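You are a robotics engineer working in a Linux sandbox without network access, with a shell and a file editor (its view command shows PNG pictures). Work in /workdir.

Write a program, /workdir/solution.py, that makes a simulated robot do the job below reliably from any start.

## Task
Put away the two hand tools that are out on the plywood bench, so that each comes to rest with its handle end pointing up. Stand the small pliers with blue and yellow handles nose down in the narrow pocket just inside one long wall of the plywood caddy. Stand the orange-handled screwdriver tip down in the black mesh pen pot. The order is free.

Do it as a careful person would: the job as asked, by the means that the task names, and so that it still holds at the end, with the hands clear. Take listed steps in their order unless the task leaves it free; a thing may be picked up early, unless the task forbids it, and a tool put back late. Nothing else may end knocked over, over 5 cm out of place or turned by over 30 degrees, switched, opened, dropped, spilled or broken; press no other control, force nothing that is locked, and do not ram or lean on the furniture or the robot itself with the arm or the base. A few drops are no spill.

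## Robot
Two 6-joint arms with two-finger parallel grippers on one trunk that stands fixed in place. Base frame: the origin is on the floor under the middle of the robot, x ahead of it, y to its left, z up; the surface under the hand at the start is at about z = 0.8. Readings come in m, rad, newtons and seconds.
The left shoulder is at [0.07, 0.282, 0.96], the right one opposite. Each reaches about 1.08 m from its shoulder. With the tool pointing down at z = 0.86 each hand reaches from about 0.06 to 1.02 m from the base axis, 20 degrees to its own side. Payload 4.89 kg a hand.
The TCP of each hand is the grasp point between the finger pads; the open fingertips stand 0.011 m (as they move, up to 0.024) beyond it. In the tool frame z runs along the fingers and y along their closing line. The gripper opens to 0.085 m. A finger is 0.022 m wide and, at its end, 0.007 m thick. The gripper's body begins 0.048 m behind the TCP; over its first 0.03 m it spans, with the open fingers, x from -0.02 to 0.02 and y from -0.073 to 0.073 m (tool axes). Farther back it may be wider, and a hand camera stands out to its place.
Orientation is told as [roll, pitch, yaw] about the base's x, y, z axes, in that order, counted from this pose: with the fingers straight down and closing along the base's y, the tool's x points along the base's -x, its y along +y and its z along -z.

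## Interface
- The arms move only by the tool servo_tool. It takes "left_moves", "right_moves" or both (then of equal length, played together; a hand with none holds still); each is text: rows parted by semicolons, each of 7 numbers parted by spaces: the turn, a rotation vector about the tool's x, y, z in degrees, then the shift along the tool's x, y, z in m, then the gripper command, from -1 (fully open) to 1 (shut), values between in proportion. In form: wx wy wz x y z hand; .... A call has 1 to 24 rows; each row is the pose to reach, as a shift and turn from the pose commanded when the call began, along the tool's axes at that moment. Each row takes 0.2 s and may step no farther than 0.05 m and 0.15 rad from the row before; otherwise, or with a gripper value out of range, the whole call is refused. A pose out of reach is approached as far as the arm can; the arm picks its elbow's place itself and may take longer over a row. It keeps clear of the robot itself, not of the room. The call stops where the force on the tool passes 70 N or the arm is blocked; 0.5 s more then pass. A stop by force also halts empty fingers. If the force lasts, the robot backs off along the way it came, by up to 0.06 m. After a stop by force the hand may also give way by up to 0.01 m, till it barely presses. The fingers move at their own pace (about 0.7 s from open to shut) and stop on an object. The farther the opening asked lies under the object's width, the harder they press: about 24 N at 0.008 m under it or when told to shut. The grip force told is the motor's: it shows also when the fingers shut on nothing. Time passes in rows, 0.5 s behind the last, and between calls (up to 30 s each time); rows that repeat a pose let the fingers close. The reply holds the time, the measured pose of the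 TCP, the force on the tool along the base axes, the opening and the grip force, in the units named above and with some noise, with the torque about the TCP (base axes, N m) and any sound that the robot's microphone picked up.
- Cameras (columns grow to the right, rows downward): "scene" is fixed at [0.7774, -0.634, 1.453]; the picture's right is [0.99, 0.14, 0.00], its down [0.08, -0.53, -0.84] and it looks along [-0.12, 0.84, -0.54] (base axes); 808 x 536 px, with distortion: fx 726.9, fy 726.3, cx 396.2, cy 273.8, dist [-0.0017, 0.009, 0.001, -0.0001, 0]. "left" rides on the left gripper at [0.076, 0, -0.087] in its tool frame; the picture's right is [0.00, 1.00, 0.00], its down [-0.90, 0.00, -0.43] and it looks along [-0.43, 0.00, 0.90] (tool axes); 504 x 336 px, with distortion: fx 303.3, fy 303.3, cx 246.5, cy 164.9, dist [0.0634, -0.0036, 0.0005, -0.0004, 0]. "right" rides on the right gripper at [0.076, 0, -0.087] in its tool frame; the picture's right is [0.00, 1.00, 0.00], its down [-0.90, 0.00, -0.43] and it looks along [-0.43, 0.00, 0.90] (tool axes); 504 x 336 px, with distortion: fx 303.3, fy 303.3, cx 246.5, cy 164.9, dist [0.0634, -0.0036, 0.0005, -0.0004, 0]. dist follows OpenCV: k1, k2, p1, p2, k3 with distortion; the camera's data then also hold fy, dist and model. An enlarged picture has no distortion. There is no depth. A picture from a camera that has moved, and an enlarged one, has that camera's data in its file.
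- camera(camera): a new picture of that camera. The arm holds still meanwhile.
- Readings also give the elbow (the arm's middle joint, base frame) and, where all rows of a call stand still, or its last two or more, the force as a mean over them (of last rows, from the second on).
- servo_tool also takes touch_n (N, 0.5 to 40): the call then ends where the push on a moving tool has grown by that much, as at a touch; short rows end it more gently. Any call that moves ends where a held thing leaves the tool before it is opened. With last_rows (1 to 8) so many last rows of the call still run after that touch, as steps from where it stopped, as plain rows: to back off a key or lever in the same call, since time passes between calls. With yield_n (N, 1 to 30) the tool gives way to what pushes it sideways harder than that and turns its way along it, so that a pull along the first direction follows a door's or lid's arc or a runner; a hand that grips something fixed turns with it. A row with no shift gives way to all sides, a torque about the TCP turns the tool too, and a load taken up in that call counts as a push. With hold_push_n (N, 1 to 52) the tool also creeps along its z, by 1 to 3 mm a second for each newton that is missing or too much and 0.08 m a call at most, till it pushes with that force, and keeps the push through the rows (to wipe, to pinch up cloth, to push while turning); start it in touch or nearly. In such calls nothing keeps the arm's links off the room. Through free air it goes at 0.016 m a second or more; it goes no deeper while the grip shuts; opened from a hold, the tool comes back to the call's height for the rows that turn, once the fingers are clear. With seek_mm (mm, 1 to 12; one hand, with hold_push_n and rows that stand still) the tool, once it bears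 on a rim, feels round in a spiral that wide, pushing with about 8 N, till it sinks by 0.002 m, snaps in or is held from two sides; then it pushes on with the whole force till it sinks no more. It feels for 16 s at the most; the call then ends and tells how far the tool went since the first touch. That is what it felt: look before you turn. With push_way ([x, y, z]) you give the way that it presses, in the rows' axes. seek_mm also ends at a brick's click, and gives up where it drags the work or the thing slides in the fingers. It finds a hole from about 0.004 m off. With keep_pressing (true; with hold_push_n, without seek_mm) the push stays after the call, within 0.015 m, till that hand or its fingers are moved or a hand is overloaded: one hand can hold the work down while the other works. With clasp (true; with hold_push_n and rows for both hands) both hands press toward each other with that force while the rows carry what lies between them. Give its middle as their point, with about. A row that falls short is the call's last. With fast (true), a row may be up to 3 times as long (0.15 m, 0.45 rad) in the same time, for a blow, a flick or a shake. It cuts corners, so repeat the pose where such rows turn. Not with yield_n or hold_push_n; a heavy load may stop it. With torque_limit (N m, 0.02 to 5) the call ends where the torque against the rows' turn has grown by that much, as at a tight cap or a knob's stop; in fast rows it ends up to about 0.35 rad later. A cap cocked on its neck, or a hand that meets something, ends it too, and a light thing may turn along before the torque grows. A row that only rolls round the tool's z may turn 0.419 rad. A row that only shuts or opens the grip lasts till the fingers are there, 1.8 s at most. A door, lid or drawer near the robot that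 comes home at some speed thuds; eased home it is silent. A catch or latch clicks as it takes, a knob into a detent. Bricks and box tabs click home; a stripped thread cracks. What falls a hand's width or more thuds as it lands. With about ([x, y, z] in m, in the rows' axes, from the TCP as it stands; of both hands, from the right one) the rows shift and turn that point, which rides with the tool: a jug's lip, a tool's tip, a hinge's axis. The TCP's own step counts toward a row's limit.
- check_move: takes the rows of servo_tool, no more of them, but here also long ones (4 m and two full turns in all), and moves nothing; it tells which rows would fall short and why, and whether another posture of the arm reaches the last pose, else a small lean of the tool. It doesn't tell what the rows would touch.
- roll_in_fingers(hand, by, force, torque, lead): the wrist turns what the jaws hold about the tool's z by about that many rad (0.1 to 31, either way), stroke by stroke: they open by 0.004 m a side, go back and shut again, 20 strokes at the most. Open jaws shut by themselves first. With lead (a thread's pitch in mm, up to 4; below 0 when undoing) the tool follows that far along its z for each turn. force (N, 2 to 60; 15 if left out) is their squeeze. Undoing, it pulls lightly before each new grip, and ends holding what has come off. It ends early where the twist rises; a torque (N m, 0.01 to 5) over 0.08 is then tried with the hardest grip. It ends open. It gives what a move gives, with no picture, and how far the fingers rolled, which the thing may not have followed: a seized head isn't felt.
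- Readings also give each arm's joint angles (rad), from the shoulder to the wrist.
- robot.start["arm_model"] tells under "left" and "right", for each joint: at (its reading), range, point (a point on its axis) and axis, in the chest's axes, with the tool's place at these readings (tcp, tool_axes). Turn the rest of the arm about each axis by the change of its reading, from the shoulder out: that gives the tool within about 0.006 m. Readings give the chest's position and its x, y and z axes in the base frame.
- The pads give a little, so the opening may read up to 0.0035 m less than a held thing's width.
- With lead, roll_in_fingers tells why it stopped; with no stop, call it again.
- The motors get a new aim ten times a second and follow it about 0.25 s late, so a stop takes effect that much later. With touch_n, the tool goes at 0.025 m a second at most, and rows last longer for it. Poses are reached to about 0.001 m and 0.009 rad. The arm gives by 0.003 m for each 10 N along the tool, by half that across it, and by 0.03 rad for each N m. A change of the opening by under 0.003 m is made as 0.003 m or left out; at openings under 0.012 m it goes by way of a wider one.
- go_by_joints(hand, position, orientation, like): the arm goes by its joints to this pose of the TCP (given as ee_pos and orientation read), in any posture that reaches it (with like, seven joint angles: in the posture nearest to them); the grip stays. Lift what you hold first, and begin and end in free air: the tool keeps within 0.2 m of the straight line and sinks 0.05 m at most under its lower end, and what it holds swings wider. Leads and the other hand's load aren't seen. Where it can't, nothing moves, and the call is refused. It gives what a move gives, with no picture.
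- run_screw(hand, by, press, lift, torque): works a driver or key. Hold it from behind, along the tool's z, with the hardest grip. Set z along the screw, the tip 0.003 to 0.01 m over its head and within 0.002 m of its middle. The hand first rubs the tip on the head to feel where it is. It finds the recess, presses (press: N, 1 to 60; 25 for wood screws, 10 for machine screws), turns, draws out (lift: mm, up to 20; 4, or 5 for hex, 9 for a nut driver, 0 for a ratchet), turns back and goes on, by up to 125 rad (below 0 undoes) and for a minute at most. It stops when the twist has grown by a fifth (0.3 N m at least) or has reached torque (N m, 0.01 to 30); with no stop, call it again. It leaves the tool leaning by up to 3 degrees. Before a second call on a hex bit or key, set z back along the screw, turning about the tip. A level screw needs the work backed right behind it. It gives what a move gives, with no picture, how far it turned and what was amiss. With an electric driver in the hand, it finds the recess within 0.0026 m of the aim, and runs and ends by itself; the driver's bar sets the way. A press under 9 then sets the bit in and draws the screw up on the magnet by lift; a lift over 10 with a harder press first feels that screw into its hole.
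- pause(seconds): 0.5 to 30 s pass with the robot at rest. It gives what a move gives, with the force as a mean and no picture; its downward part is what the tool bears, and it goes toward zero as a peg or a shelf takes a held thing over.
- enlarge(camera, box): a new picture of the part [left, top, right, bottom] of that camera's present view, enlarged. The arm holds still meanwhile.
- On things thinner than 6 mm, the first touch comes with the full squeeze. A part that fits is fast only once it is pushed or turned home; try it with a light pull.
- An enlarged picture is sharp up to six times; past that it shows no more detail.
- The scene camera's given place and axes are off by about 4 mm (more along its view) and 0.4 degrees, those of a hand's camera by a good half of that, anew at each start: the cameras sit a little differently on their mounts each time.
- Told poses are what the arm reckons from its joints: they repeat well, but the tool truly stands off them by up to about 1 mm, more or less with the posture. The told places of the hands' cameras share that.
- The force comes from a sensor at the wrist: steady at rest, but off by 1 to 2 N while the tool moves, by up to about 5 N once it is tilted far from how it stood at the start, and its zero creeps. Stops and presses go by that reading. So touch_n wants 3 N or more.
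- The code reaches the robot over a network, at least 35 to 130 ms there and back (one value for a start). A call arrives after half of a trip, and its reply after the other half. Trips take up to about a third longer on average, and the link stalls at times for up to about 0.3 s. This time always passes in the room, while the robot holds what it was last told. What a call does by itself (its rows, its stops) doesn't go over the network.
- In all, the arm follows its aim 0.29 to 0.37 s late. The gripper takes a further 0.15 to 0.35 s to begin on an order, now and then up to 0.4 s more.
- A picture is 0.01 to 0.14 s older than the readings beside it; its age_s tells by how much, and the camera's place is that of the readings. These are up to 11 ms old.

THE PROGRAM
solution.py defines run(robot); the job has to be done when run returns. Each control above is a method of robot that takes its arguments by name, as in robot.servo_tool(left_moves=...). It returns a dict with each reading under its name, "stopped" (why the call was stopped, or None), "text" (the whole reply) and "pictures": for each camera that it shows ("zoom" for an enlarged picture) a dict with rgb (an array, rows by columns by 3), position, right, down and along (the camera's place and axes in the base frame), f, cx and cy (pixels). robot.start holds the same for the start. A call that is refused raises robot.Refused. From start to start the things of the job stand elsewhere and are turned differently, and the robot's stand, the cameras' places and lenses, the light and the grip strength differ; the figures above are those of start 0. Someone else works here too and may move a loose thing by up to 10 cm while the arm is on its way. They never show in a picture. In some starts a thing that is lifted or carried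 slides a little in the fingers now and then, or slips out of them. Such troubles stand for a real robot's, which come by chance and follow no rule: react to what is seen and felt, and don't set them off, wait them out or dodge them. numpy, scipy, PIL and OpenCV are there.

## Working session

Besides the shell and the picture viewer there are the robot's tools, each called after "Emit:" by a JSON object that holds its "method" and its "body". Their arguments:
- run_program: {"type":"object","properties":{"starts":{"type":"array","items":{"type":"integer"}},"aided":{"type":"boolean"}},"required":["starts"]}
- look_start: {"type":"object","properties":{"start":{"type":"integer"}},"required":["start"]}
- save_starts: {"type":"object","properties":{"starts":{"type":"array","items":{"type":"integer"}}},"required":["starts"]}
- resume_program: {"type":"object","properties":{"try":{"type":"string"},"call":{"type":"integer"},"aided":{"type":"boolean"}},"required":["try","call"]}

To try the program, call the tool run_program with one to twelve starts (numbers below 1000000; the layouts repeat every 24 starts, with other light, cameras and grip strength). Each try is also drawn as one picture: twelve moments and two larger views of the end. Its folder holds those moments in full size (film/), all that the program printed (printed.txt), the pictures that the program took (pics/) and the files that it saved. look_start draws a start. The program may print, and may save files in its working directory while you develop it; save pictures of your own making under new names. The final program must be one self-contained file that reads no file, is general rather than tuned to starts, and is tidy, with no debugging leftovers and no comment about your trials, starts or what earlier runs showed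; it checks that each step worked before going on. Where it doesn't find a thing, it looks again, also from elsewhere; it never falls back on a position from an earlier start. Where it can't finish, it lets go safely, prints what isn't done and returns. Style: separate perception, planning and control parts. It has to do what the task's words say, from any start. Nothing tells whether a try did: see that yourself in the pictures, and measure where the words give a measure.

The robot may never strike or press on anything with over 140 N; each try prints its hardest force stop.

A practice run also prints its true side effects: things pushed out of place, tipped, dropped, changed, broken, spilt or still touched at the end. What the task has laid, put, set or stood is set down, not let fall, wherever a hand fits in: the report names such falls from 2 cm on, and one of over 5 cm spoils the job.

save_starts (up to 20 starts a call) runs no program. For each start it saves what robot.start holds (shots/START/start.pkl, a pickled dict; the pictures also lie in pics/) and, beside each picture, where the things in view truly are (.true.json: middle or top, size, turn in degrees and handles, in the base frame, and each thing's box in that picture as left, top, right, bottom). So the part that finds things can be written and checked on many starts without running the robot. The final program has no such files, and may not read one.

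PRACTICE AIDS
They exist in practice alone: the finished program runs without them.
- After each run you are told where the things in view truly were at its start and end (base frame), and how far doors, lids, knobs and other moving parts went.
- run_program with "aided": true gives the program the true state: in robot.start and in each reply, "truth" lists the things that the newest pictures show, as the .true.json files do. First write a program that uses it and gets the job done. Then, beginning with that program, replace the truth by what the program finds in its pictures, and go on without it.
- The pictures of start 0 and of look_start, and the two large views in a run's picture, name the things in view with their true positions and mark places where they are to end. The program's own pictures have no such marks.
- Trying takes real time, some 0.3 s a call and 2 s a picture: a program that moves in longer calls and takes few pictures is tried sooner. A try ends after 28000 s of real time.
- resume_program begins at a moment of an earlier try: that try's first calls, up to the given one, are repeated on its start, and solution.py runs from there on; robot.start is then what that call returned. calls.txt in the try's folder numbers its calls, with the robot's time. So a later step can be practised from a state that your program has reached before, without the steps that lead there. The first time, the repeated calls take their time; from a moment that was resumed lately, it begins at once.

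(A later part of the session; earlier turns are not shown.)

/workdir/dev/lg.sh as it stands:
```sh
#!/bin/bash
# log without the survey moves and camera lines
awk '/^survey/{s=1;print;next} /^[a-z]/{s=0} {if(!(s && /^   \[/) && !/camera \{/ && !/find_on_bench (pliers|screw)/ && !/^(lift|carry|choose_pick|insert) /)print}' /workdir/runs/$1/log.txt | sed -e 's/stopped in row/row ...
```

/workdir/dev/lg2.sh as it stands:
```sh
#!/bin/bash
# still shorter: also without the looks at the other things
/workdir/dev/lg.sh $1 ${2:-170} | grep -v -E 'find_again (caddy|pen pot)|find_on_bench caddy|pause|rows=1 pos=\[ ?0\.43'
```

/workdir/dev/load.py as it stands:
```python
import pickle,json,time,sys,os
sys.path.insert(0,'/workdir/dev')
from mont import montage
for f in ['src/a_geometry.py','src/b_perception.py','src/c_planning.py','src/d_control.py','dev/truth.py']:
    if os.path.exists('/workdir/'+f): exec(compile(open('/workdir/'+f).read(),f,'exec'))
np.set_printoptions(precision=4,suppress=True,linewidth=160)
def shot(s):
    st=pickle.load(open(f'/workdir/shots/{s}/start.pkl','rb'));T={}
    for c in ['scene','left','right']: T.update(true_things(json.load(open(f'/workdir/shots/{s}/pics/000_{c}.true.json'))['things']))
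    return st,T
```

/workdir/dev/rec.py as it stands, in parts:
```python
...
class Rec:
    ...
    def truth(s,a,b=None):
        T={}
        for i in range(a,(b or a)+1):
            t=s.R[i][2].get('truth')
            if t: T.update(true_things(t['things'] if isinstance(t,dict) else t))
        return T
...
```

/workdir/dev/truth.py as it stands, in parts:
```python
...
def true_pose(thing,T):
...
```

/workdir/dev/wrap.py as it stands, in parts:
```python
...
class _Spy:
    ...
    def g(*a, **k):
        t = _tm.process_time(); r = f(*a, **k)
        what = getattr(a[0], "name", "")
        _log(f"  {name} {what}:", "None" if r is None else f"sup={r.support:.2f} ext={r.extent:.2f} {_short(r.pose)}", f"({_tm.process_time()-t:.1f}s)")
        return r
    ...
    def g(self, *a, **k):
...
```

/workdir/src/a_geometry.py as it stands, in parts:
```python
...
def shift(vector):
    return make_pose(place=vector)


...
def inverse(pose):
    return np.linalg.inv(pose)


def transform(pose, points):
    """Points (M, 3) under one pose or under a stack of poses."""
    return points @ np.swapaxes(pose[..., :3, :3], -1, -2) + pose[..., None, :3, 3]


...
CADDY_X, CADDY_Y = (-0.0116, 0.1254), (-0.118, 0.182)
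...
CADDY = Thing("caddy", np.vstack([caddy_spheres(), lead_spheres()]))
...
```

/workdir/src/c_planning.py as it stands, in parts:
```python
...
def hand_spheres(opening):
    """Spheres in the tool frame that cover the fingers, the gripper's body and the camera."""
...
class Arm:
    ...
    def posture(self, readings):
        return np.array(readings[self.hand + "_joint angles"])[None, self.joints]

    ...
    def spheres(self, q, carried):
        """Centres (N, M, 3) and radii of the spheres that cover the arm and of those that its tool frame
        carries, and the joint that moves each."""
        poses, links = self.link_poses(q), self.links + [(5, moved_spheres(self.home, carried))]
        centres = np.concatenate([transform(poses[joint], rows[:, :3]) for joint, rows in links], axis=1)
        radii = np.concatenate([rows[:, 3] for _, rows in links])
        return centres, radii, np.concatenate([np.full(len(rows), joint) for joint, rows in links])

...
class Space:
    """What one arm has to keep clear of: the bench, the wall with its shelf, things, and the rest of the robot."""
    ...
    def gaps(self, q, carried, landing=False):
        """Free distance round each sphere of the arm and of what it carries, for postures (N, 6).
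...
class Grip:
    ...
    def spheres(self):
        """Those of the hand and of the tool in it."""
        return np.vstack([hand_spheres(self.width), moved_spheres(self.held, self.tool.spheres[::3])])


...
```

Emit:
{"method": "run_program", "body": {"starts": [59,60,61,62,63,64,65,66,67,68,69,70], "aided": true}}

```text
start 59: the program ran to its end; ended at 233 s after 118 calls; force stops 0; side effects: none; picture: runs/018_start59/film.png
truly, at the start (base frame, m): small pliers middle [0.604, -0.15, 0.856], turned -150.0 degrees; front pocket of the caddy top [0.967, 0.018, 0.804], turned -90.0 degrees; cross screwdriver middle [0.823, 0.102, 0.815], turned 163.0 degrees; pen pot middle [0.626, -0.003, 0.849], turned -96.0 degrees; laptop lid middle [0.604, -0.337, 0.813], turned to -0.0 degrees (shut 0.0, open 125.0); sponge middle [0.71, 0.28, 0.816]; laptop middle [0.604, -0.337, 0.805], turned -90.0 degrees; pliers handle middle [0.624, -0.138, 0.872], turned to 0.0 degrees (shut 0.0, open 28.0); full white filament spool middle [0.97, 0.37, 1.273], turned -90.0 degrees; glue stick middle [0.91, 0.3, 0.848], turned -90.0 degrees; used print sheet middle [0.768, 0.475, 0.801], turned -90.0 degrees
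truly, at the end (base frame, m): small pliers middle [0.966, 0.011, 0.861], turned -91.0 degrees; front pocket of the caddy top [0.967, 0.018, 0.804], turned -90.0 degrees; cross screwdriver middle [0.597, 0.018, 0.905], turned -33.0 degrees; pen pot middle [0.622, -0.001, 0.849], turned -98.0 degrees; laptop lid middle [0.604, -0.337, 0.813], turned to -0.0 degrees (shut 0.0, open 125.0); laptop middle [0.604, -0.337, 0.805], turned -90.0 degrees
truly, parts that move: laptop lid turns from 0 (shut) to 125 (open) degrees: -0 at the start, -0 to -0 on the way, -0 at the end; pliers handle turns from 0 (shut) to 28 (open) degrees: 0 at the start, 0 to 0 on the way, 0 at the end
the screwdriver is not where it was seen before
the left arm ran into something
the left arm ran into something
the left hand's move ended early: stopped in row 2 (left hand): the force on the tool changed by as much as was asked; the commanded pose now lies on the row's line, as far along as the tool got
the left arm ran into something
the left arm ran into something
the left arm ran into something
Done: the pliers in the caddy.
Done: the screwdriver in the pen pot.

start 60: the program ran to its end; ended at 271 s after 140 calls; force stops 0; side effects: none; picture: runs/018_start60/film.png
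truly, at the start (base frame, m): small pliers middle [0.608, -0.129, 0.856], turned 120.0 degrees; front pocket of the caddy top [0.917, -0.032, 0.804], turned -90.0 degrees; cross screwdriver middle [0.778, 0.14, 0.815], turned -170.0 degrees; pen pot middle [0.826, -0.12, 0.849], turned 96.0 degrees; pliers handle middle [0.619, -0.149, 0.872], turned to 0.0 degrees (shut 0.0, open 28.0); laptop lid middle [0.554, -0.387, 0.813], turned to -0.0 degrees (shut 0.0, open 125.0); laptop middle [0.554, -0.387, 0.805], turned -90.0 degrees
truly, at the end (base frame, m): small pliers middle [0.915, -0.021, 0.859], turned 90.0 degrees; front pocket of the caddy top [0.917, -0.032, 0.804], turned -90.0 degrees; cross screwdriver middle [0.868, -0.111, 0.905], turned -176.0 degrees; pen pot middle [0.838, -0.118, 0.849], turned 100.0 degrees; laptop lid middle [0.554, -0.387, 0.813], turned to -0.0 degrees (shut 0.0, open 125.0); laptop middle [0.554, -0.387, 0.805], turned -90.0 degrees
truly, parts that move: pliers handle turns from 0 (shut) to 28 (open) degrees: 0 at the start, 0 to 4.1 on the way, 0 at the end; laptop lid turns from 0 (shut) to 125 (open) degrees: -0 at the start, -0 to -0 on the way, -0 at the end; spray cleaner trigger turns from 0 (shut) to 20 (open) degrees: -0 at the start, -0 to -0 on the way, -0 at the end
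the left hand's move ended early: stopped in row 6 (left hand): the held thing left the tool; the commanded pose is now the measured one
the left hand's move ended early: stopped in row 5 (left hand): the held thing left the tool; the commanded pose is now the measured one
Done: the pliers in the caddy.
Done: the screwdriver in the pen pot.

start 61: the program ran to its end; ended at 196 s after 104 calls; force stops 0; side effects: none; picture: runs/018_start61/film.png
truly, at the start (base frame, m): small pliers middle [0.465, 0.177, 0.856], turned -43.0 degrees; front pocket of the caddy top [0.917, 0.068, 0.804], turned -90.0 degrees; cross screwdriver middle [0.809, 0.188, 0.815], turned 88.0 degrees; pen pot middle [0.776, -0.081, 0.849], turned 125.0 degrees; pliers handle middle [0.449, 0.192, 0.872], turned to 0.0 degrees (shut 0.0, open 28.0); sponge middle [0.66, 0.33, 0.816]; laptop lid middle [0.554, -0.286, 0.813], turned to -0.0 degrees (shut 0.0, open 125.0); laptop middle [0.554, -0.286, 0.805], turned -90.0 degrees
truly, at the end (base frame, m): small pliers middle [0.918, 0.062, 0.861], turned -90.0 degrees; front pocket of the caddy top [0.917, 0.068, 0.804], turned -90.0 degrees; cross screwdriver middle [0.809, -0.116, 0.905], turned 121.0 degrees; pen pot middle [0.782, -0.09, 0.849], turned 130.0 degrees; laptop lid middle [0.554, -0.286, 0.813], turned to -0.0 degrees (shut 0.0, open 125.0); laptop middle [0.554, -0.286, 0.805], turned -90.0 degrees
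truly, parts that move: pliers handle turns from 0 (shut) to 28 (open) degrees: 0 at the start, 0 to 0 on the way, 0 at the end; laptop lid turns from 0 (shut) to 125 (open) degrees: -0 at the start, -0 to -0 on the way, -0 at the end
the screwdriver is not where it was seen before
Done: the pliers in the caddy.
Done: the screwdriver in the pen pot.

start 62: the program ran to its end; ended at 170 s after 88 calls; force stops 0; side effects: none; picture: runs/018_start62/film.png
truly, at the start (base frame, m): small pliers middle [0.54, -0.046, 0.856], turned 97.0 degrees; front pocket of the caddy top [0.967, 0.018, 0.804], turned -90.0 degrees; cross screwdriver middle [0.67, 0.069, 0.815], turned 42.0 degrees; pen pot middle [0.795, -0.094, 0.849], turned -93.0 degrees; pliers handle middle [0.543, -0.068, 0.872], turned to 0.0 degrees (shut 0.0, open 28.0); sponge middle [0.71, 0.28, 0.816]; laptop lid middle [0.604, -0.337, 0.813], turned to -0.0 degrees (shut 0.0, open 125.0); laptop middle [0.604, -0.337, 0.805], turned -90.0 degrees
truly, at the end (base frame, m): small pliers middle [0.966, 0.029, 0.859], turned 90.0 degrees; front pocket of the caddy top [0.967, 0.018, 0.804], turned -90.0 degrees; cross screwdriver middle [0.824, -0.122, 0.905], turned 126.0 degrees; pen pot middle [0.801, -0.101, 0.849], turned -93.0 degrees; laptop lid middle [0.604, -0.337, 0.813], turned to -0.0 degrees (shut 0.0, open 125.0); laptop middle [0.604, -0.337, 0.805], turned -90.0 degrees
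truly, parts that move: pliers handle turns from 0 (shut) to 28 (open) degrees: 0 at the start, 0 to 0 on the way, 0 at the end; laptop lid turns from 0 (shut) to 125 (open) degrees: -0 at the start, -0 to -0 on the way, -0 at the end
Done: the pliers in the caddy.
Done: the screwdriver in the pen pot.

start 63: the program ran to its end; ended at 248 s after 130 calls; force stops 0; side effects: none; picture: runs/018_start63/film.png
truly, at the start (base frame, m): small pliers middle [0.374, 0.041, 0.856], turned 35.0 degrees; front pocket of the caddy top [0.917, 0.018, 0.804], turned -90.0 degrees; cross screwdriver middle [0.796, 0.201, 0.815], turned 80.0 degrees; pen pot middle [0.829, -0.01, 0.849], turned 7.0 degrees; pliers handle middle [0.356, 0.028, 0.872], turned to 0.0 degrees (shut 0.0, open 28.0); full white filament spool middle [0.92, 0.37, 1.273], turned -90.0 degrees; laptop lid middle [0.554, -0.336, 0.813], turned to -0.0 degrees (shut 0.0, open 125.0); laptop middle [0.554, -0.336, 0.805], turned -90.0 degrees; sponge middle [0.66, 0.28, 0.816]
truly, at the end (base frame, m): small pliers middle [0.917, 0.012, 0.861], turned -90.0 degrees; front pocket of the caddy top [0.917, 0.018, 0.804], turned -90.0 degrees; cross screwdriver middle [0.882, -0.033, 0.906], turned 158.0 degrees; pen pot middle [0.853, -0.02, 0.849], turned 9.0 degrees; laptop lid middle [0.554, -0.336, 0.813], turned to -0.0 degrees (shut 0.0, open 125.0); laptop middle [0.554, -0.336, 0.805], turned -90.0 degrees
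truly, parts that move: pliers handle turns from 0 (shut) to 28 (open) degrees: 0 at the start, 0 to 0 on the way, 0 at the end; laptop lid turns from 0 (shut) to 125 (open) degrees: -0 at the start, -0 to -0 on the way, -0 at the end
the screwdriver is not where it was seen before
Done: the pliers in the caddy.
Done: the screwdriver in the pen pot.

start 64: the program ran to its end; ended at 164 s after 84 calls; force stops 0; side effects: none; picture: runs/018_start64/film.png
truly, at the start (base frame, m): small pliers middle [0.582, 0.074, 0.856], turned 71.0 degrees; front pocket of the caddy top [0.917, 0.018, 0.804], turned -90.0 degrees; cross screwdriver middle [0.769, 0.029, 0.815], turned -57.0 degrees; pen pot middle [0.564, -0.101, 0.849], turned -23.0 degrees; pliers handle middle [0.575, 0.053, 0.872], turned to 0.0 degrees (shut 0.0, open 28.0); sponge middle [0.66, 0.28, 0.816]; laptop lid middle [0.554, -0.337, 0.813], turned to -0.0 degrees (shut 0.0, open 125.0)
truly, at the end (base frame, m): small pliers middle [0.918, 0.029, 0.859], turned 90.0 degrees; front pocket of the caddy top [0.917, 0.018, 0.804], turned -90.0 degrees; cross screwdriver middle [0.522, -0.094, 0.906], turned 0.0 degrees; pen pot middle [0.552, -0.1, 0.849], turned -24.0 degrees; laptop lid middle [0.554, -0.337, 0.813], turned to -0.0 degrees (shut 0.0, open 125.0); laptop middle [0.554, -0.337, 0.805], turned -90.0 degrees
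truly, parts that move: pliers handle turns from 0 (shut) to 28 (open) degrees: 0 at the start, 0 to 0 on the way, 0 at the end; laptop lid turns from 0 (shut) to 125 (open) degrees: -0 at the start, -0 to -0 on the way, -0 at the end
Done: the pliers in the caddy.
Done: the screwdriver in the pen pot.

start 65: the program ran to its end; ended at 166 s after 88 calls; force stops 0; side effects: none; picture: runs/018_start65/film.png
truly, at the start (base frame, m): small pliers middle [0.563, 0.051, 0.856], turned -41.0 degrees; front pocket of the caddy top [0.967, 0.018, 0.804], turned -90.0 degrees; cross screwdriver middle [0.716, 0.003, 0.815], turned 23.0 degrees; pen pot middle [0.83, -0.151, 0.849], turned 46.0 degrees; pliers handle middle [0.546, 0.066, 0.872], turned to 0.0 degrees (shut 0.0, open 28.0); laptop lid middle [0.604, -0.337, 0.813], turned to -0.0 degrees (shut 0.0, open 125.0); laptop middle [0.604, -0.337, 0.805], turned -90.0 degrees; sponge middle [0.71, 0.28, 0.816]
truly, at the end (base frame, m): small pliers middle [0.968, 0.011, 0.861], turned -90.0 degrees; front pocket of the caddy top [0.967, 0.018, 0.804], turned -90.0 degrees; cross screwdriver middle [0.849, -0.181, 0.905], turned 113.0 degrees; pen pot middle [0.832, -0.155, 0.849], turned 46.0 degrees; laptop lid middle [0.604, -0.337, 0.813], turned to -0.0 degrees (shut 0.0, open 125.0); laptop middle [0.604, -0.337, 0.805], turned -90.0 degrees
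truly, parts that move: pliers handle turns from 0 (shut) to 28 (open) degrees: 0 at the start, 0 to 0 on the way, 0 at the end; laptop lid turns from 0 (shut) to 125 (open) degrees: -0 at the start, -0 to -0 on the way, -0 at the end
Done: the pliers in the caddy.
Done: the screwdriver in the pen pot.

start 66: the program ran to its end; ended at 434 s after 230 calls; force stops 0; side effects: none; picture: runs/018_start66/film.png
truly, at the start (base frame, m): small pliers middle [0.751, 0.162, 0.856], turned 63.0 degrees; front pocket of the caddy top [1.017, 0.068, 0.804], turned -90.0 degrees; cross screwdriver middle [0.67, 0.092, 0.815], turned -8.0 degrees; pen pot middle [0.756, -0.056, 0.849], turned -10.0 degrees; pliers handle middle [0.741, 0.142, 0.872], turned to 0.0 degrees (shut 0.0, open 28.0); sponge middle [0.76, 0.33, 0.816]; laptop lid middle [0.654, -0.286, 0.813], turned to -0.0 degrees (shut 0.0, open 125.0); laptop middle [0.654, -0.286, 0.805], turned -90.0 degrees
truly, at the end (base frame, m): small pliers middle [1.017, 0.08, 0.86], turned 90.0 degrees; front pocket of the caddy top [1.017, 0.068, 0.804], turned -90.0 degrees; cross screwdriver middle [0.781, -0.081, 0.905], turned 128.0 degrees; pen pot middle [0.76, -0.059, 0.849], turned -12.0 degrees
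truly, parts that move: pliers handle turns from 0 (shut) to 28 (open) degrees: 0 at the start, 0 to 0 on the way, 0 at the end; laptop lid turns from 0 (shut) to 125 (open) degrees: -0 at the start, -0 to -0 on the way, -0 at the end
the left hand's move ended early: stopped in row 6 (left hand): the held thing left the tool; the commanded pose is now the measured one
the left hand's move ended early: stopped in row 8 (left hand): the held thing left the tool; the commanded pose is now the measured one
no clear way to carry the pliers
no clear way to carry the pliers
the screwdriver is not where it was seen before
Done: the pliers in the caddy.
Done: the screwdriver in the pen pot.

start 67: the program ran to its end; ended at 227 s after 130 calls; force stops 0; side effects: none; picture: runs/018_start67/film.png
truly, at the start (base frame, m): small pliers middle [0.676, 0.033, 0.856], turned 45.0 degrees; front pocket of the caddy top [0.967, 0.068, 0.804], turned -90.0 degrees; cross screwdriver middle [0.744, 0.1, 0.815], turned -98.0 degrees; pen pot middle [0.894, 0.15, 0.849], turned -95.0 degrees; pliers handle middle [0.661, 0.017, 0.872], turned to 0.0 degrees (shut 0.0, open 28.0); laptop lid middle [0.604, -0.286, 0.813], turned to -0.0 degrees (shut 0.0, open 125.0); laptop middle [0.604, -0.286, 0.805], turned -90.0 degrees; sponge middle [0.71, 0.33, 0.816]; used print sheet middle [0.768, 0.525, 0.801], turned -90.0 degrees; glue stick middle [0.91, 0.35, 0.848], turned -90.0 degrees
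truly, at the end (base frame, m): small pliers middle [0.968, 0.079, 0.859], turned 90.0 degrees; front pocket of the caddy top [0.967, 0.068, 0.804], turned -90.0 degrees; cross screwdriver middle [0.911, 0.119, 0.904], turned 141.0 degrees; pen pot middle [0.895, 0.148, 0.849], turned -95.0 degrees; laptop lid middle [0.604, -0.286, 0.813], turned to -0.0 degrees (shut 0.0, open 125.0); laptop middle [0.604, -0.286, 0.805], turned -90.0 degrees
truly, parts that move: pliers handle turns from 0 (shut) to 28 (open) degrees: 0 at the start, 0 to 0 on the way, 0 at the end; laptop lid turns from 0 (shut) to 125 (open) degrees: -0 at the start, -0 to -0 on the way, -0 at the end
Done: the pliers in the caddy.
Done: the screwdriver in the pen pot.

start 68: the program ran to its end; ended at 286 s after 150 calls; force stops 0; side effects: none; picture: runs/018_start68/film.png
truly, at the start (base frame, m): small pliers middle [0.541, 0.186, 0.856], turned 108.0 degrees; front pocket of the caddy top [1.017, 0.068, 0.804], turned -90.0 degrees; cross screwdriver middle [0.604, 0.128, 0.815], turned -79.0 degrees; pen pot middle [0.927, 0.044, 0.849], turned -130.0 degrees; pliers handle middle [0.548, 0.165, 0.872], turned to 0.0 degrees (shut 0.0, open 28.0); laptop lid middle [0.654, -0.286, 0.813], turned to -0.0 degrees (shut 0.0, open 125.0); laptop middle [0.654, -0.286, 0.805], turned -90.0 degrees; sponge middle [0.76, 0.33, 0.816]
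truly, at the end (base frame, m): small pliers middle [1.017, 0.077, 0.86], turned 90.0 degrees; front pocket of the caddy top [1.017, 0.065, 0.804], turned -90.0 degrees; cross screwdriver middle [0.976, 0.024, 0.904], turned 140.0 degrees; pen pot middle [0.942, 0.038, 0.849], turned -131.0 degrees
truly, parts that move: pliers handle turns from 0 (shut) to 28 (open) degrees: 0 at the start, 0 to 0 on the way, 0 at the end; laptop lid turns from 0 (shut) to 125 (open) degrees: -0 at the start, -0 to -0 on the way, -0 at the end
the right hand's move ended early: stopped in row 5 (right hand): the held thing left the tool; the commanded pose is now the measured one
Done: the pliers in the caddy.
Done: the screwdriver in the pen pot.

start 69: the program ran to its end; ended at 210 s after 112 calls; force stops 0; side effects: none; picture: runs/018_start69/film.png
truly, at the start (base frame, m): small pliers middle [0.618, 0.075, 0.856], turned -128.0 degrees; front pocket of the caddy top [1.017, 0.068, 0.804], turned -90.0 degrees; cross screwdriver middle [0.896, 0.191, 0.815], turned -45.0 degrees; pen pot middle [0.819, -0.052, 0.849], turned -15.0 degrees; pliers handle middle [0.631, 0.093, 0.872], turned to 0.0 degrees (shut 0.0, open 28.0); laptop lid middle [0.654, -0.287, 0.813], turned to -0.0 degrees (shut 0.0, open 125.0); sponge middle [0.76, 0.33, 0.816]; laptop middle [0.654, -0.287, 0.805], turned -90.0 degrees
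truly, at the end (base frame, m): small pliers middle [1.016, 0.062, 0.861], turned -90.0 degrees; front pocket of the caddy top [1.017, 0.068, 0.804], turned -90.0 degrees; cross screwdriver middle [0.857, -0.051, 0.905], turned 177.0 degrees; pen pot middle [0.827, -0.051, 0.849], turned -16.0 degrees
truly, parts that move: pliers handle turns from 0 (shut) to 28 (open) degrees: 0 at the start, 0 to 0 on the way, 0 at the end; laptop lid turns from 0 (shut) to 125 (open) degrees: -0 at the start, -0 to -0 on the way, -0 at the end
the left hand's move ended early: stopped in row 16 (left hand): the held thing left the tool; the commanded pose is now the measured one
Done: the pliers in the caddy.
Done: the screwdriver in the pen pot.

start 70: the program ran to its end; ended at 286 s after 151 calls; force stops 0; side effects: none; picture: runs/018_start70/film.png
truly, at the start (base frame, m): small pliers middle [0.7, 0.043, 0.856], turned -178.0 degrees; front pocket of the caddy top [0.967, 0.068, 0.804], turned -90.0 degrees; cross screwdriver middle [0.762, 0.082, 0.815], turned -90.0 degrees; pen pot middle [0.838, 0.107, 0.849], turned -97.0 degrees; sponge middle [0.71, 0.33, 0.816]; laptop lid middle [0.604, -0.286, 0.813], turned to -0.0 degrees (shut 0.0, open 125.0); pliers handle middle [0.722, 0.044, 0.872], turned to 0.0 degrees (shut 0.0, open 28.0); laptop middle [0.604, -0.286, 0.805], turned -90.0 degrees
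truly, at the end (base frame, m): small pliers middle [0.969, 0.062, 0.861], turned -90.0 degrees; front pocket of the caddy top [0.967, 0.068, 0.804], turned -90.0 degrees; cross screwdriver middle [0.798, 0.096, 0.9], turned -141.0 degrees; pen pot middle [0.843, 0.113, 0.849], turned -100.0 degrees; laptop lid middle [0.604, -0.286, 0.813], turned to -0.0 degrees (shut 0.0, open 125.0); laptop middle [0.604, -0.286, 0.805], turned -90.0 degrees
truly, parts that move: laptop lid turns from 0 (shut) to 125 (open) degrees: -0 at the start, -0 to -0 on the way, -0 at the end; pliers handle turns from 0 (shut) to 28 (open) degrees: 0 at the start, 0 to 0.2 on the way, 0 at the end
the left hand's move ended early: stopped in row 6 (left hand): the held thing left the tool; the commanded pose is now the measured one
the right hand's move ended early: stopped in row 5 (right hand): the held thing left the tool; the commanded pose is now the measured one
the pliers is not where it was seen before
the left hand's move ended early: stopped in row 11 (left hand): the held thing left the tool; the commanded pose is now the measured one
Done: the pliers in the caddy.
Done: the screwdriver in the pen pot.
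```

```bash
cd /workdir && grep -n -E 'SETBACK|^[a-z]|\] t=' runs/018_start59/log.txt | sed -e 's/stopped in row/row/; s/; the commanded.*//; s/stop=None//; s/  */ /g' | cut -c1-190 | awk '/take .*screwdriver/{p=1} p' | head -60
```

```text
87:take [] screwdriver
88: [47] t=96.0 left rows=1 pos=[0.435 0.3403 1.2119] open=0.0584 F=[0.2, -2.6, 0.8] 
89: [48] t=101.5 left rows=24 pos=[0.8115 0.1057 0.8679] open=0.0584 F=[0.1, 1.1, -0.9] 
90: [49] t=103.1 left rows=4 pos=[0.8642 0.0863 0.882 ] open=0.0584 F=[0.1, 1.1, -0.9] 
99: SETBACK in take: the screwdriver is not where it was seen before
100:recover []
102: [54] t=107.7 left rows=8 pos=[0.8651 0.0848 0.918 ] open=0.0584 F=[0.6, 0.5, -0.8] stop=row 8 (left hand): the arm was blocked (forearm on something outside)
103: SETBACK in recover: the left arm ran into something
104:survey []
106: [55] t=109.7 left rows=24 pos=[0.8629 0.0834 0.9178] open=0.0584 F=[0.2, 0.7, -0.4] stop=row 1 (left hand): the arm was blocked (forearm on something outside)
107: SETBACK in survey: the left arm ran into something
108:recover []
110: [57] t=112.4 left rows=8 pos=[0.8611 0.0823 0.9163] open=0.0584 F=[0.3, 0.5, -0.1] stop=row 3 (left hand): the arm was blocked (forearm on something outside)
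111: SETBACK in recover: the left arm ran into something
112:survey []
114: [58] t=114.4 left rows=24 pos=[0.8591 0.0811 0.916 ] open=0.0584 F=[0.7, 0.8, -1.8] stop=row 1 (left hand): the arm was blocked (forearm on something outside)
115: SETBACK in survey: the left arm ran into something
116:recover []
118: [60] t=118.0 left rows=8 pos=[0.8534 0.0765 0.9043] open=0.0584 F=[0.0, 0.2, -0.5] stop=row 4 (left hand): the arm was blocked (forearm on something outside)
119: SETBACK in recover: the left arm ran into something
120:survey []
122: [61] t=121.3 left rows=24 pos=[0.8452 0.0598 0.9385] open=0.0584 F=[-0.7, -1.0, -0.1] stop=row 2 (left hand): the force on the tool changed by as much as was asked
123: SETBACK in survey: the left hand's move ended early: row 2 (left hand): the force on the tool changed by as much as was asked
124:recover []
126:survey []
127: [63] t=124.1 left rows=24 pos=[0.837 0.0542 0.9507] open=0.0584 F=[-0.7, -0.8, 1.3] stop=row 3 (left hand): the arm was blocked (forearm on something outside)
128: SETBACK in survey: the left arm ran into something
129:recover []
131:survey []
132: [65] t=127.1 left rows=24 pos=[0.8343 0.0551 0.9476] open=0.0584 F=[-0.2, 0.0, 0.1] stop=row 3 (left hand): the arm was blocked
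133: SETBACK in survey: the left arm ran into something
134:recover []
136:survey []
137: [67] t=129.9 left rows=24 pos=[0.8284 0.0536 0.9612] open=0.0584 F=[0.3, 0.5, -0.3] stop=row 3 (left hand): the arm was blocked
138: SETBACK in survey: the left arm ran into something
139:recover []
141:survey []
142: [69] t=137.2 left rows=24 pos=[0.4353 0.34 1.2117] open=0.0584 F=[0.0, -2.0, 0.6] 
143: [70] t=138.6 left rows=1 pos=[0.4354 0.34 1.2117] open=0.0852 F=[-0.2, -2.0, 0.7] 
147: [74] t=142.5 left rows=12 pos=[0.6483 0.1957 1.1384] open=0.0852 F=[-0.6, -0.5, -0.6] 
148: [75] t=145.7 right rows=12 pos=[ 0.6483 -0.1949 1.1384] open=0.0852 F=[-1.6, -0.1, 1.6] 
157: [78] t=153.6 left rows=12 pos=[0.4341 0.3395 1.2122] open=0.0852 F=[0.5, -2.5, 1.4] 
158: [79] t=157.0 right rows=12 pos=[ 0.4342 -0.3398 1.2121] open=0.0852 F=[-0.9, -0.2, 1.9] 
159:choose_pick ['screwdriver']
161:take [] screwdriver
162: [80] t=159.3 right rows=1 pos=[ 0.4342 -0.3398 1.2121] open=0.0584 F=[-0.5, 0.5, 2.3] 
163: [81] t=164.9 right rows=24 pos=[0.808 0.0187 0.9832] open=0.0584 F=[-1.2, 0.3, 1.2] 
164: [82] t=167.0 right rows=7 pos=[0.7884 0.1257 0.8813] open=0.0584 F=[0.3, -0.5, 0.7] 
172: [86] t=169.0 right rows=3 pos=[0.7887 0.1307 0.8828] open=0.0584 F=[0.0, -0.2, 0.0] 
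173: [87] t=173.0 right rows=16 pos=[0.7921 0.1304 0.8272] open=0.0584 F=[-1.4, 0.1, 0.5] 
181: [91] t=175.8 right rows=1 pos=[0.7921 0.1302 0.8274] open=0.0335 F=[-1.7, 0.3, 4.3] 
182:lift ['right']
183: [92] t=177.8 right rows=6 pos=[0.7921 0.13 0.8571] open=0.0335 F=[-0.3, -0.8, -0.3] 
184:insert ['right']
187:carry ['right']
189: [94] t=183.6 right rows=24 pos=[0.6064 0.0205 1.0371] open=0.0335 F=[-1.9, 0.5, -2.0] 
190: [95] t=186.6 right rows=11 pos=[0.5953 0.0161 1.0715] open=0.0335 F=[-3.3, 0.5, -1.5] 
197: [99] t=192.0 right rows=18 pos=[0.5953 0.0171 0.9983] open=0.0335 F=[-3.4, 0.5, -0.6] 
203: [103] t=198.8 right rows=24 pos=[0.5948 0.0168 0.9818] open=0.0335 F=[-2.4, 0.5, -0.1] 
204: [104] t=202.8 right rows=24 pos=[0.5943 0.0176 0.9608] open=0.0335 F=[-3.0, 0.3, 1.5] stop=row 17 (right hand): the force on the tool changed by as much as was asked
```

View /workdir/runs/018_start59/film.png

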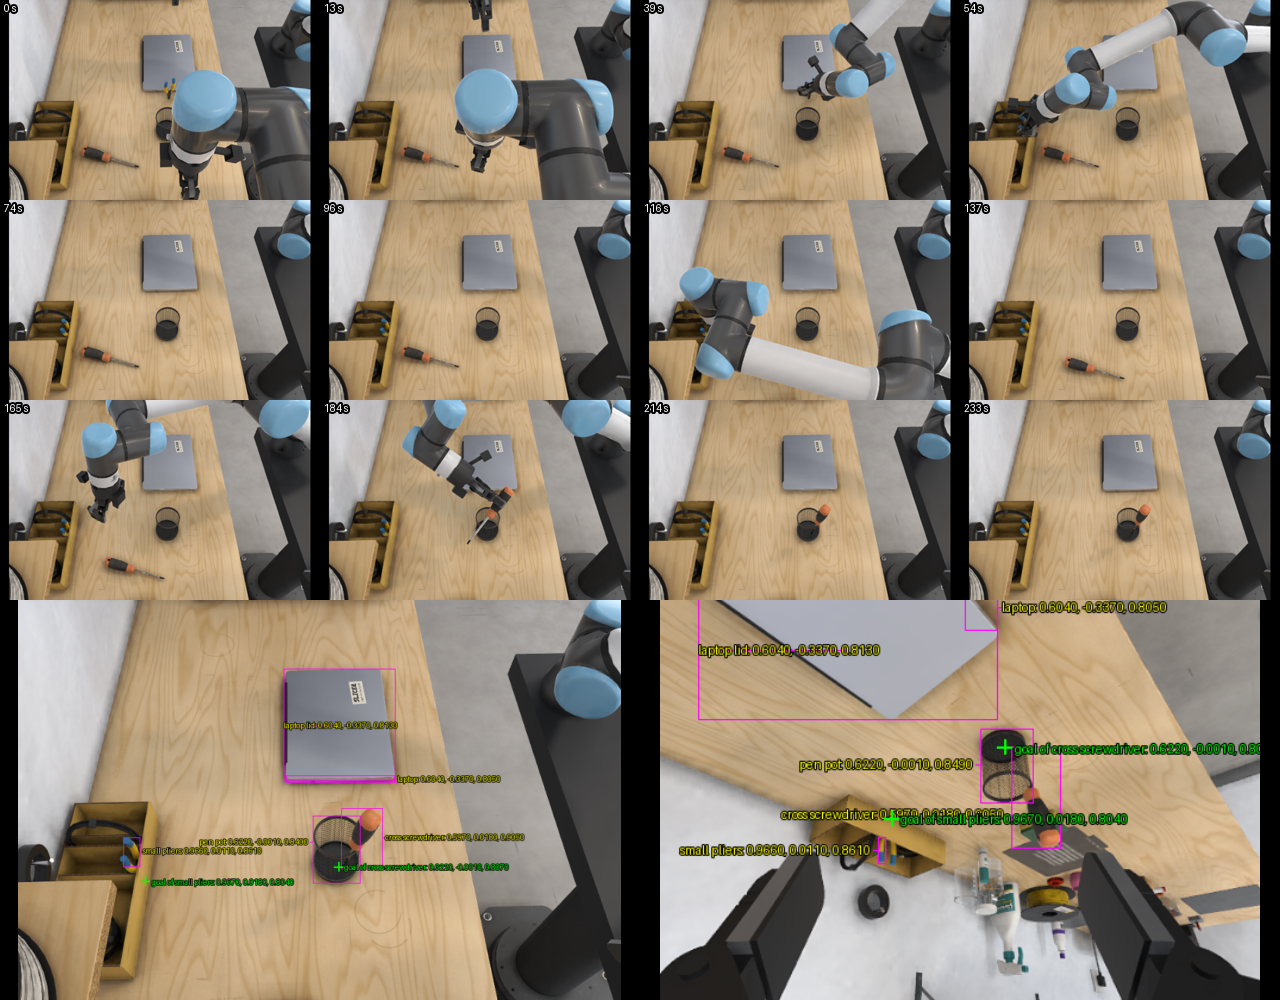

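```bash
cd /workdir && grep -n -A3 '^choose_pick' runs/018_start59/log.txt | grep ' pick ' | cut -c1-150; python - <<'E'
exec(open('/workdir/dev/rec.py').read())
r=Rec('018_start59');T=r.truth(0,9);cad=true_pose(CADDY,T);wall=cad@shift(CADDY_X[1]*X);arm=r.arms['left'];sp=Space(arm,[],wall)
for i in (49,54,55,57,58,60,61,63,65,67):
    R=r.R[i][2];q=arm.posture(R);c,rad,j=arm.spheres(q,hand_spheres(0.058));g=sp.gaps(q,hand_spheres(0.058))[0][:len(rad)]
    k=g.argmin();l=transform(inverse(wall),c[0])
    e=np.flatnonzero(j==2)[-1];w=np.flatnonzero(j==3)[0]
    print(i,'gap',round(g[k],3),'joint',j[k],'fore end',(l[e]+[0,0,.8]).round(3),'w1',(l[w]+[0,0,.8]).round(3),[x for x in R['text'].split('\n') if 'leant' in x or 'hardest' in x])
E
```

```text
20-  pick right cost=2.94 pen=0.00 open=0.073 w=0.048 grip=[-0.0084 -0.      0.1033] z[ 0.669 -0.    -0.743] y[ 0. -1. -0.] (1.0s)
86-  pick left cost=3.94 pen=2.77 open=0.058 w=0.033 grip=[-0.0115  0.      0.141 ] z[ 0.996  0.    -0.087] y[ 0.  1. -0.] (1.0s)
160-  pick right cost=3.16 pen=1.30 open=0.058 w=0.033 grip=[-0.0115 -0.      0.154 ] z[ 0.996 -0.     0.087] y[ 0. -1.  0.] (0.9s)
49 gap 0.014 joint 2 fore end [-0.275  0.208  1.132] w1 [-0.272  0.223  1.132] []
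54 gap -0.023 joint 2 fore end [-0.271  0.207  1.169] w1 [-0.267  0.222  1.169] ['the left forearm leant on something, up to 73 N', 'hardest press of base, trunk or arm so far: 65 N']
55 gap -0.023 joint 2 fore end [-0.272  0.206  1.169] w1 [-0.268  0.22   1.169] ['the left forearm leant on something, up to 96 N', 'hardest press of base, trunk or arm so far: 96 N']
57 gap -0.023 joint 2 fore end [-0.27   0.205  1.169] w1 [-0.266  0.219  1.169] ['the left forearm leant on something, up to 76 N', 'hardest press of base, trunk or arm so far: 96 N']
58 gap -0.023 joint 2 fore end [-0.27   0.205  1.169] w1 [-0.266  0.219  1.169] ['the left forearm leant on something, up to 82 N', 'hardest press of base, trunk or arm so far: 96 N']
60 gap -0.013 joint 2 fore end [-0.271  0.199  1.159] w1 [-0.267  0.214  1.159] ['the left forearm leant on something, up to 79 N', 'hardest press of base, trunk or arm so far: 96 N']
61 gap -0.04 joint 2 fore end [-0.284  0.187  1.19 ] w1 [-0.28   0.201  1.19 ] ['the left forearm leant on something, up to 59 N', 'hardest press of base, trunk or arm so far: 96 N']
63 gap -0.035 joint 2 fore end [-0.289  0.186  1.201] w1 [-0.285  0.2    1.201] ['the left forearm leant on something, up to 57 N', 'hardest press of base, trunk or arm so far: 96 N']
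65 gap -0.033 joint 2 fore end [-0.291  0.188  1.2  ] w1 [-0.287  0.202  1.2  ] ['the left forearm leant on something, up to 57 N', 'hardest press of base, trunk or arm so far: 96 N']
67 gap -0.028 joint 2 fore end [-0.296  0.187  1.213] w1 [-0.291  0.202  1.213] ['the left forearm leant on something, up to 27 N', 'hardest press of base, trunk or arm so far: 96 N']
```

```bash
cd /workdir && dev/lg2.sh 018_start66 150 | grep -v -E 'find_tool|find_on_bench|find_again' | awk '/SETBACK in carry: no clear/{n++} {L[NR]=$0} n==1&&!s{s=NR} END{for(i=s-16;i<s+26;i++)print L[i]}'; echo; dev/lg2.sh 018_start63 150 | tail -22; echo;  dev/lg2.sh 018_start70 150 | tail -18
```

```text
 [53] t=102.4 left rows=19 pos=[0.7959 0.1671 0.8766] open=0.0064 F=[0.0, 0.0, 0.1] stop=row 8: the held thing left the tool
 SETBACK in carry: the left hand's move ended early: row 8: the held thing left the tool
 [54] t=107.0 left rows=24 pos=[0.7959 0.1668 0.8242] open=0.0 F=[-0.2, 0.6, 1.4] stop=row 20: TOUCH
release ['left']
 [56] t=110.2 left rows=1 pos=[0.7959 0.1668 0.8244] open=0.0556 F=[-0.2, 0.5, 0.5] 
 [57] t=112.6 left rows=8 pos=[0.7948 0.1663 0.8738] open=0.0556 F=[-0.2, 0.2, -0.4] 
survey []
 pick left cost=3.63 pen=0.00 open=0.073 w=0.048 grip=[-0.0193 -0. 0.0888] z[ 0.927 -0. -0.375] y[ 0. -1. 0.]
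take [] pliers
 [70] t=144.3 left rows=24 pos=[0.8177 0.1357 0.8707] open=0.0732 F=[-0.1, 0.1, 0.2] 
 [71] t=145.8 left rows=4 pos=[0.8706 0.1614 0.8793] open=0.0732 F=[0.0, 0.2, -0.2] 
 [75] t=147.7 left rows=3 pos=[0.8719 0.1608 0.8799] open=0.0732 F=[0.0, 0.6, 0.0] 
 [76] t=151.6 left rows=16 pos=[0.8635 0.154 0.8247] open=0.0732 F=[0.3, 0.5, 0.7] 
 [80] t=154.1 left rows=1 pos=[0.8633 0.154 0.8248] open=0.048 F=[0.8, 0.7, 0.6] 
 [81] t=156.0 left rows=6 pos=[0.8631 0.154 0.855 ] open=0.048 F=[0.4, 0.4, -1.3] 
 find_in_hand pliers: sup=0.82 ext=0.31 [0.7991 0.0923 0.8363] z[0.725 0.689 0.002] y[-0.689 0.725 0.001]
 SETBACK in carry: no clear way to carry the pliers
 SETBACK in insert: no clear way to carry the pliers
recover []
 [84] t=159.6 left rows=6 pos=[0.8631 0.1543 0.8849] open=0.048 F=[0.5, 0.6, -0.6] 
lay_down ['left']
 route clear=True gap=0.011 q0=[ 0.08 1.15 0.41 1.32 1.3 -2.31] q1=[ 0.07 0.65 1.54 2.4 1.29 -0.92]
 [85] t=163.5 left rows=14 pos=[0.7636 0.1678 0.8656] open=0.048 F=[-0.1, -0.1, -1.1] 
 carried to 17
 [86] t=167.3 left rows=24 pos=[0.764 0.167 0.8245] open=0.048 F=[0.4, 0.6, 1.1] stop=row 17: TOUCH
release ['left']
 [88] t=170.2 left rows=1 pos=[0.764 0.167 0.8245] open=0.0568 F=[0.1, 0.2, 0.5] 
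 [89] t=172.5 left rows=8 pos=[0.7572 0.1784 0.8726] open=0.0568 F=[0.2, 0.1, -0.5] 
 [90] t=174.8 left rows=8 pos=[0.7527 0.1867 0.9215] open=0.0568 F=[0.1, 0.2, -0.4] 
survey []
 pick left cost=3.19 pen=0.00 open=0.073 w=0.048 grip=[-0.0193 -0. 0.0888] z[ 0.927 -0. -0.375] y[ 0. -1. 0.]
take [] pliers
 [103] t=204.4 left rows=20 pos=[0.7594 0.1776 0.8794] open=0.0732 F=[0.0, 0.7, 0.0] 
 [107] t=206.3 left rows=3 pos=[0.7596 0.1756 0.8795] open=0.0732 F=[0.1, 0.4, 0.3] 
 [108] t=210.3 left rows=16 pos=[0.7645 0.1668 0.8256] open=0.0732 F=[0.0, 0.6, 0.6] 
 [112] t=213.0 left rows=1 pos=[0.7646 0.1669 0.8257] open=0.048 F=[0.0, 0.5, 0.6] 
 [113] t=214.9 left rows=6 pos=[0.7647 0.1667 0.8555] open=0.048 F=[0.6, 0.6, -1.0] 
 find_in_hand pliers: sup=0.90 ext=0.31 [0.8084 0.0893 0.8365] z[-0.489 0.873 -0.007] y[-0.872 -0.488 0.015]
 SETBACK in carry: no clear way to carry the pliers
 SETBACK in insert: no clear way to carry the pliers
recover []
 [116] t=218.5 left rows=6 pos=[0.7645 0.1667 0.885 ] open=0.048 F=[0.0, 0.2, -1.2] 

 [90] t=184.9 left rows=22 pos=[ 0.8611 -0.0269 0.9865] open=0.0325 F=[-2.3, -0.9, 3.1] 
 find_in_hand screwdriver: sup=0.61 ext=0.95 [ 0.8366 -0.0176 0.8484] z[ 0.237 -0.092 0.967] y[ 0.39 0.921 -0.008]
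 [94] t=187.7 left rows=4 pos=[ 0.8608 -0.0265 0.985 ] open=0.0325 F=[-2.6, -0.8, 3.2] 
 find_in_hand screwdriver: sup=0.63 ext=0.93 [ 0.8407 -0.0176 0.8465] z[ 0.201 -0.09 0.975] y[ 0.41 0.912 -0. ]
 [98] t=190.4 left rows=3 pos=[ 0.8644 -0.0284 0.9844] open=0.0325 F=[-3.3, -0.5, 3.3] 
 find_in_hand screwdriver: sup=0.61 ext=0.98 [ 0.8477 -0.0205 0.8453] z[ 0.18 -0.079 0.981] y[0.253 0.967 0.032]
 [102] t=193.4 left rows=5 pos=[ 0.8693 -0.0295 0.9852] open=0.0325 F=[-3.2, -0.9, 2.5] 
 find_in_hand screwdriver: sup=0.65 ext=0.92 [ 0.8527 -0.0236 0.8461] z[ 0.171 -0.083 0.982] y[ 0.487 0.873 -0.011]
 [106] t=196.3 left rows=4 pos=[ 0.8732 -0.0305 0.9844] open=0.0325 F=[-2.3, -0.8, 2.7] 
 find_in_hand screwdriver: sup=0.63 ext=0.93 [ 0.8539 -0.0243 0.8455] z[ 0.198 -0.081 0.977] y[ 0.453 0.891 -0.018]
 [110] t=203.2 left rows=24 pos=[ 0.8753 -0.0334 0.9567] open=0.0325 F=[-2.6, -0.5, 3.4] 
 [111] t=206.2 left rows=20 pos=[ 0.8753 -0.0326 0.9451] open=0.0325 F=[-1.8, -1.1, 4.4] stop=row 12: TOUCH
release ['left']
 [113] t=209.3 left rows=1 pos=[ 0.8762 -0.0324 0.9449] open=0.0493 F=[-2.1, -1.0, 3.4] 
 [114] t=211.7 left rows=8 pos=[ 0.8291 -0.0228 0.9593] open=0.0493 F=[-2.2, -1.2, 3.9] 
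survey []
 find_tool screwdriver: sup=0.65 ext=2.42 [ 0.8802 -0.0284 0.8048] z[ 0.066 -0.061 0.996] y[0.392 0.919 0.031] (1.7s)
 find_tool pliers: sup=0.76 ext=0.83 [0.9161 0.0227 0.8 ] z[0. 0. 1.] y[-0.033 0.999 -0. ] (1.0s)
 find_on_bench pen pot: sup=0.52 ext=2.53 [ 0.8501 -0.0205 0.8 ] z[-0. 0. 1.] y[-0.145 0.989 -0. ]
 find_tool screwdriver: sup=0.65 ext=2.43 [ 0.88 -0.0285 0.805 ] z[ 0.065 -0.061 0.996] y[0.369 0.929 0.033] (2.2s)
 find_tool pliers: sup=0.76 ext=0.83 [0.916 0.0228 0.8 ] z[0. 0. 1.] y[-0.029 1. -0. ] (1.4s)
 find_on_bench pen pot: sup=0.52 ext=2.53 [ 0.8503 -0.0205 0.8 ] z[-0. 0. 1.] y[-0.137 0.991 -0. ]

 [128] t=242.6 left rows=16 pos=[0.761 0.1579 0.8281] open=0.0581 F=[0.3, 0.2, -0.1] 
 find_again pliers: sup=0.49 ext=0.79 [0.9746 0.0675 0.8 ] z[0. 0. 1.] y[-0.04 -0.999 0. ]
 find_again screwdriver: sup=0.65 ext=0.32 [ 0.7676 -0.0238 0.8155] z[-0.04 0.999 0. ] y[-0.999 -0.04 0. ]
 [132] t=245.3 left rows=1 pos=[0.761 0.158 0.8283] open=0.0337 F=[0.2, 0.5, 0.3] 
 [133] t=247.2 left rows=6 pos=[0.7606 0.1581 0.8578] open=0.0337 F=[-0.2, 0.8, -1.0] 
 find_in_hand screwdriver: sup=0.76 ext=0.26 [ 0.763 -0.0148 0.8278] z[-0.015 0.994 0.11 ] y[-0.999 -0.01 -0.046]
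 route clear=True gap=0.021 q0=[-0.01 0.71 1.47 2.18 0.97 -1.58] q1=[ 0.29 0.72 0.97 2.26 1.9 -2.71]
 [135] t=250.2 left rows=18 pos=[0.8482 0.1274 1.0496] open=0.0 F=[1.4, 0.0, 1.4] stop=row 11: the held thing left the tool
 SETBACK in carry: the left hand's move ended early: row 11: the held thing left the tool
 SETBACK in insert: the left hand's move ended early: row 11: the held thing left the tool
recover []
survey []
 find_tool screwdriver: sup=0.62 ext=2.17 [0.7865 0.0733 0.7984] z[0.187 0.191 0.964] y[ 0.01 -0.981 0.192] (1.8s)
 find_tool pliers: sup=0.75 ext=0.95 [0.9734 0.0715 0.8 ] z[0. 0. 1.] y[-0.004 -1. 0. ] (1.0s)
 find_on_bench pen pot: sup=0.63 ext=1.90 [0.8464 0.1122 0.8 ] z[-0. 0. 1.] y[-0.008 1. -0. ]
 find_tool screwdriver: sup=0.60 ext=2.31 [0.7878 0.0753 0.7977] z[0.181 0.182 0.966] y[-0.175 0.973 -0.151] (2.4s)
 find_tool pliers: sup=0.75 ext=0.94 [0.9734 0.0715 0.8 ] z[0. 0. 1.] y[ 0.002 -1. 0. ] (1.3s)
 find_on_bench pen pot: sup=0.64 ext=1.95 [0.8461 0.1124 0.8 ] z[-0. 0. 1.] y[-0.011 1. -0. ]
```

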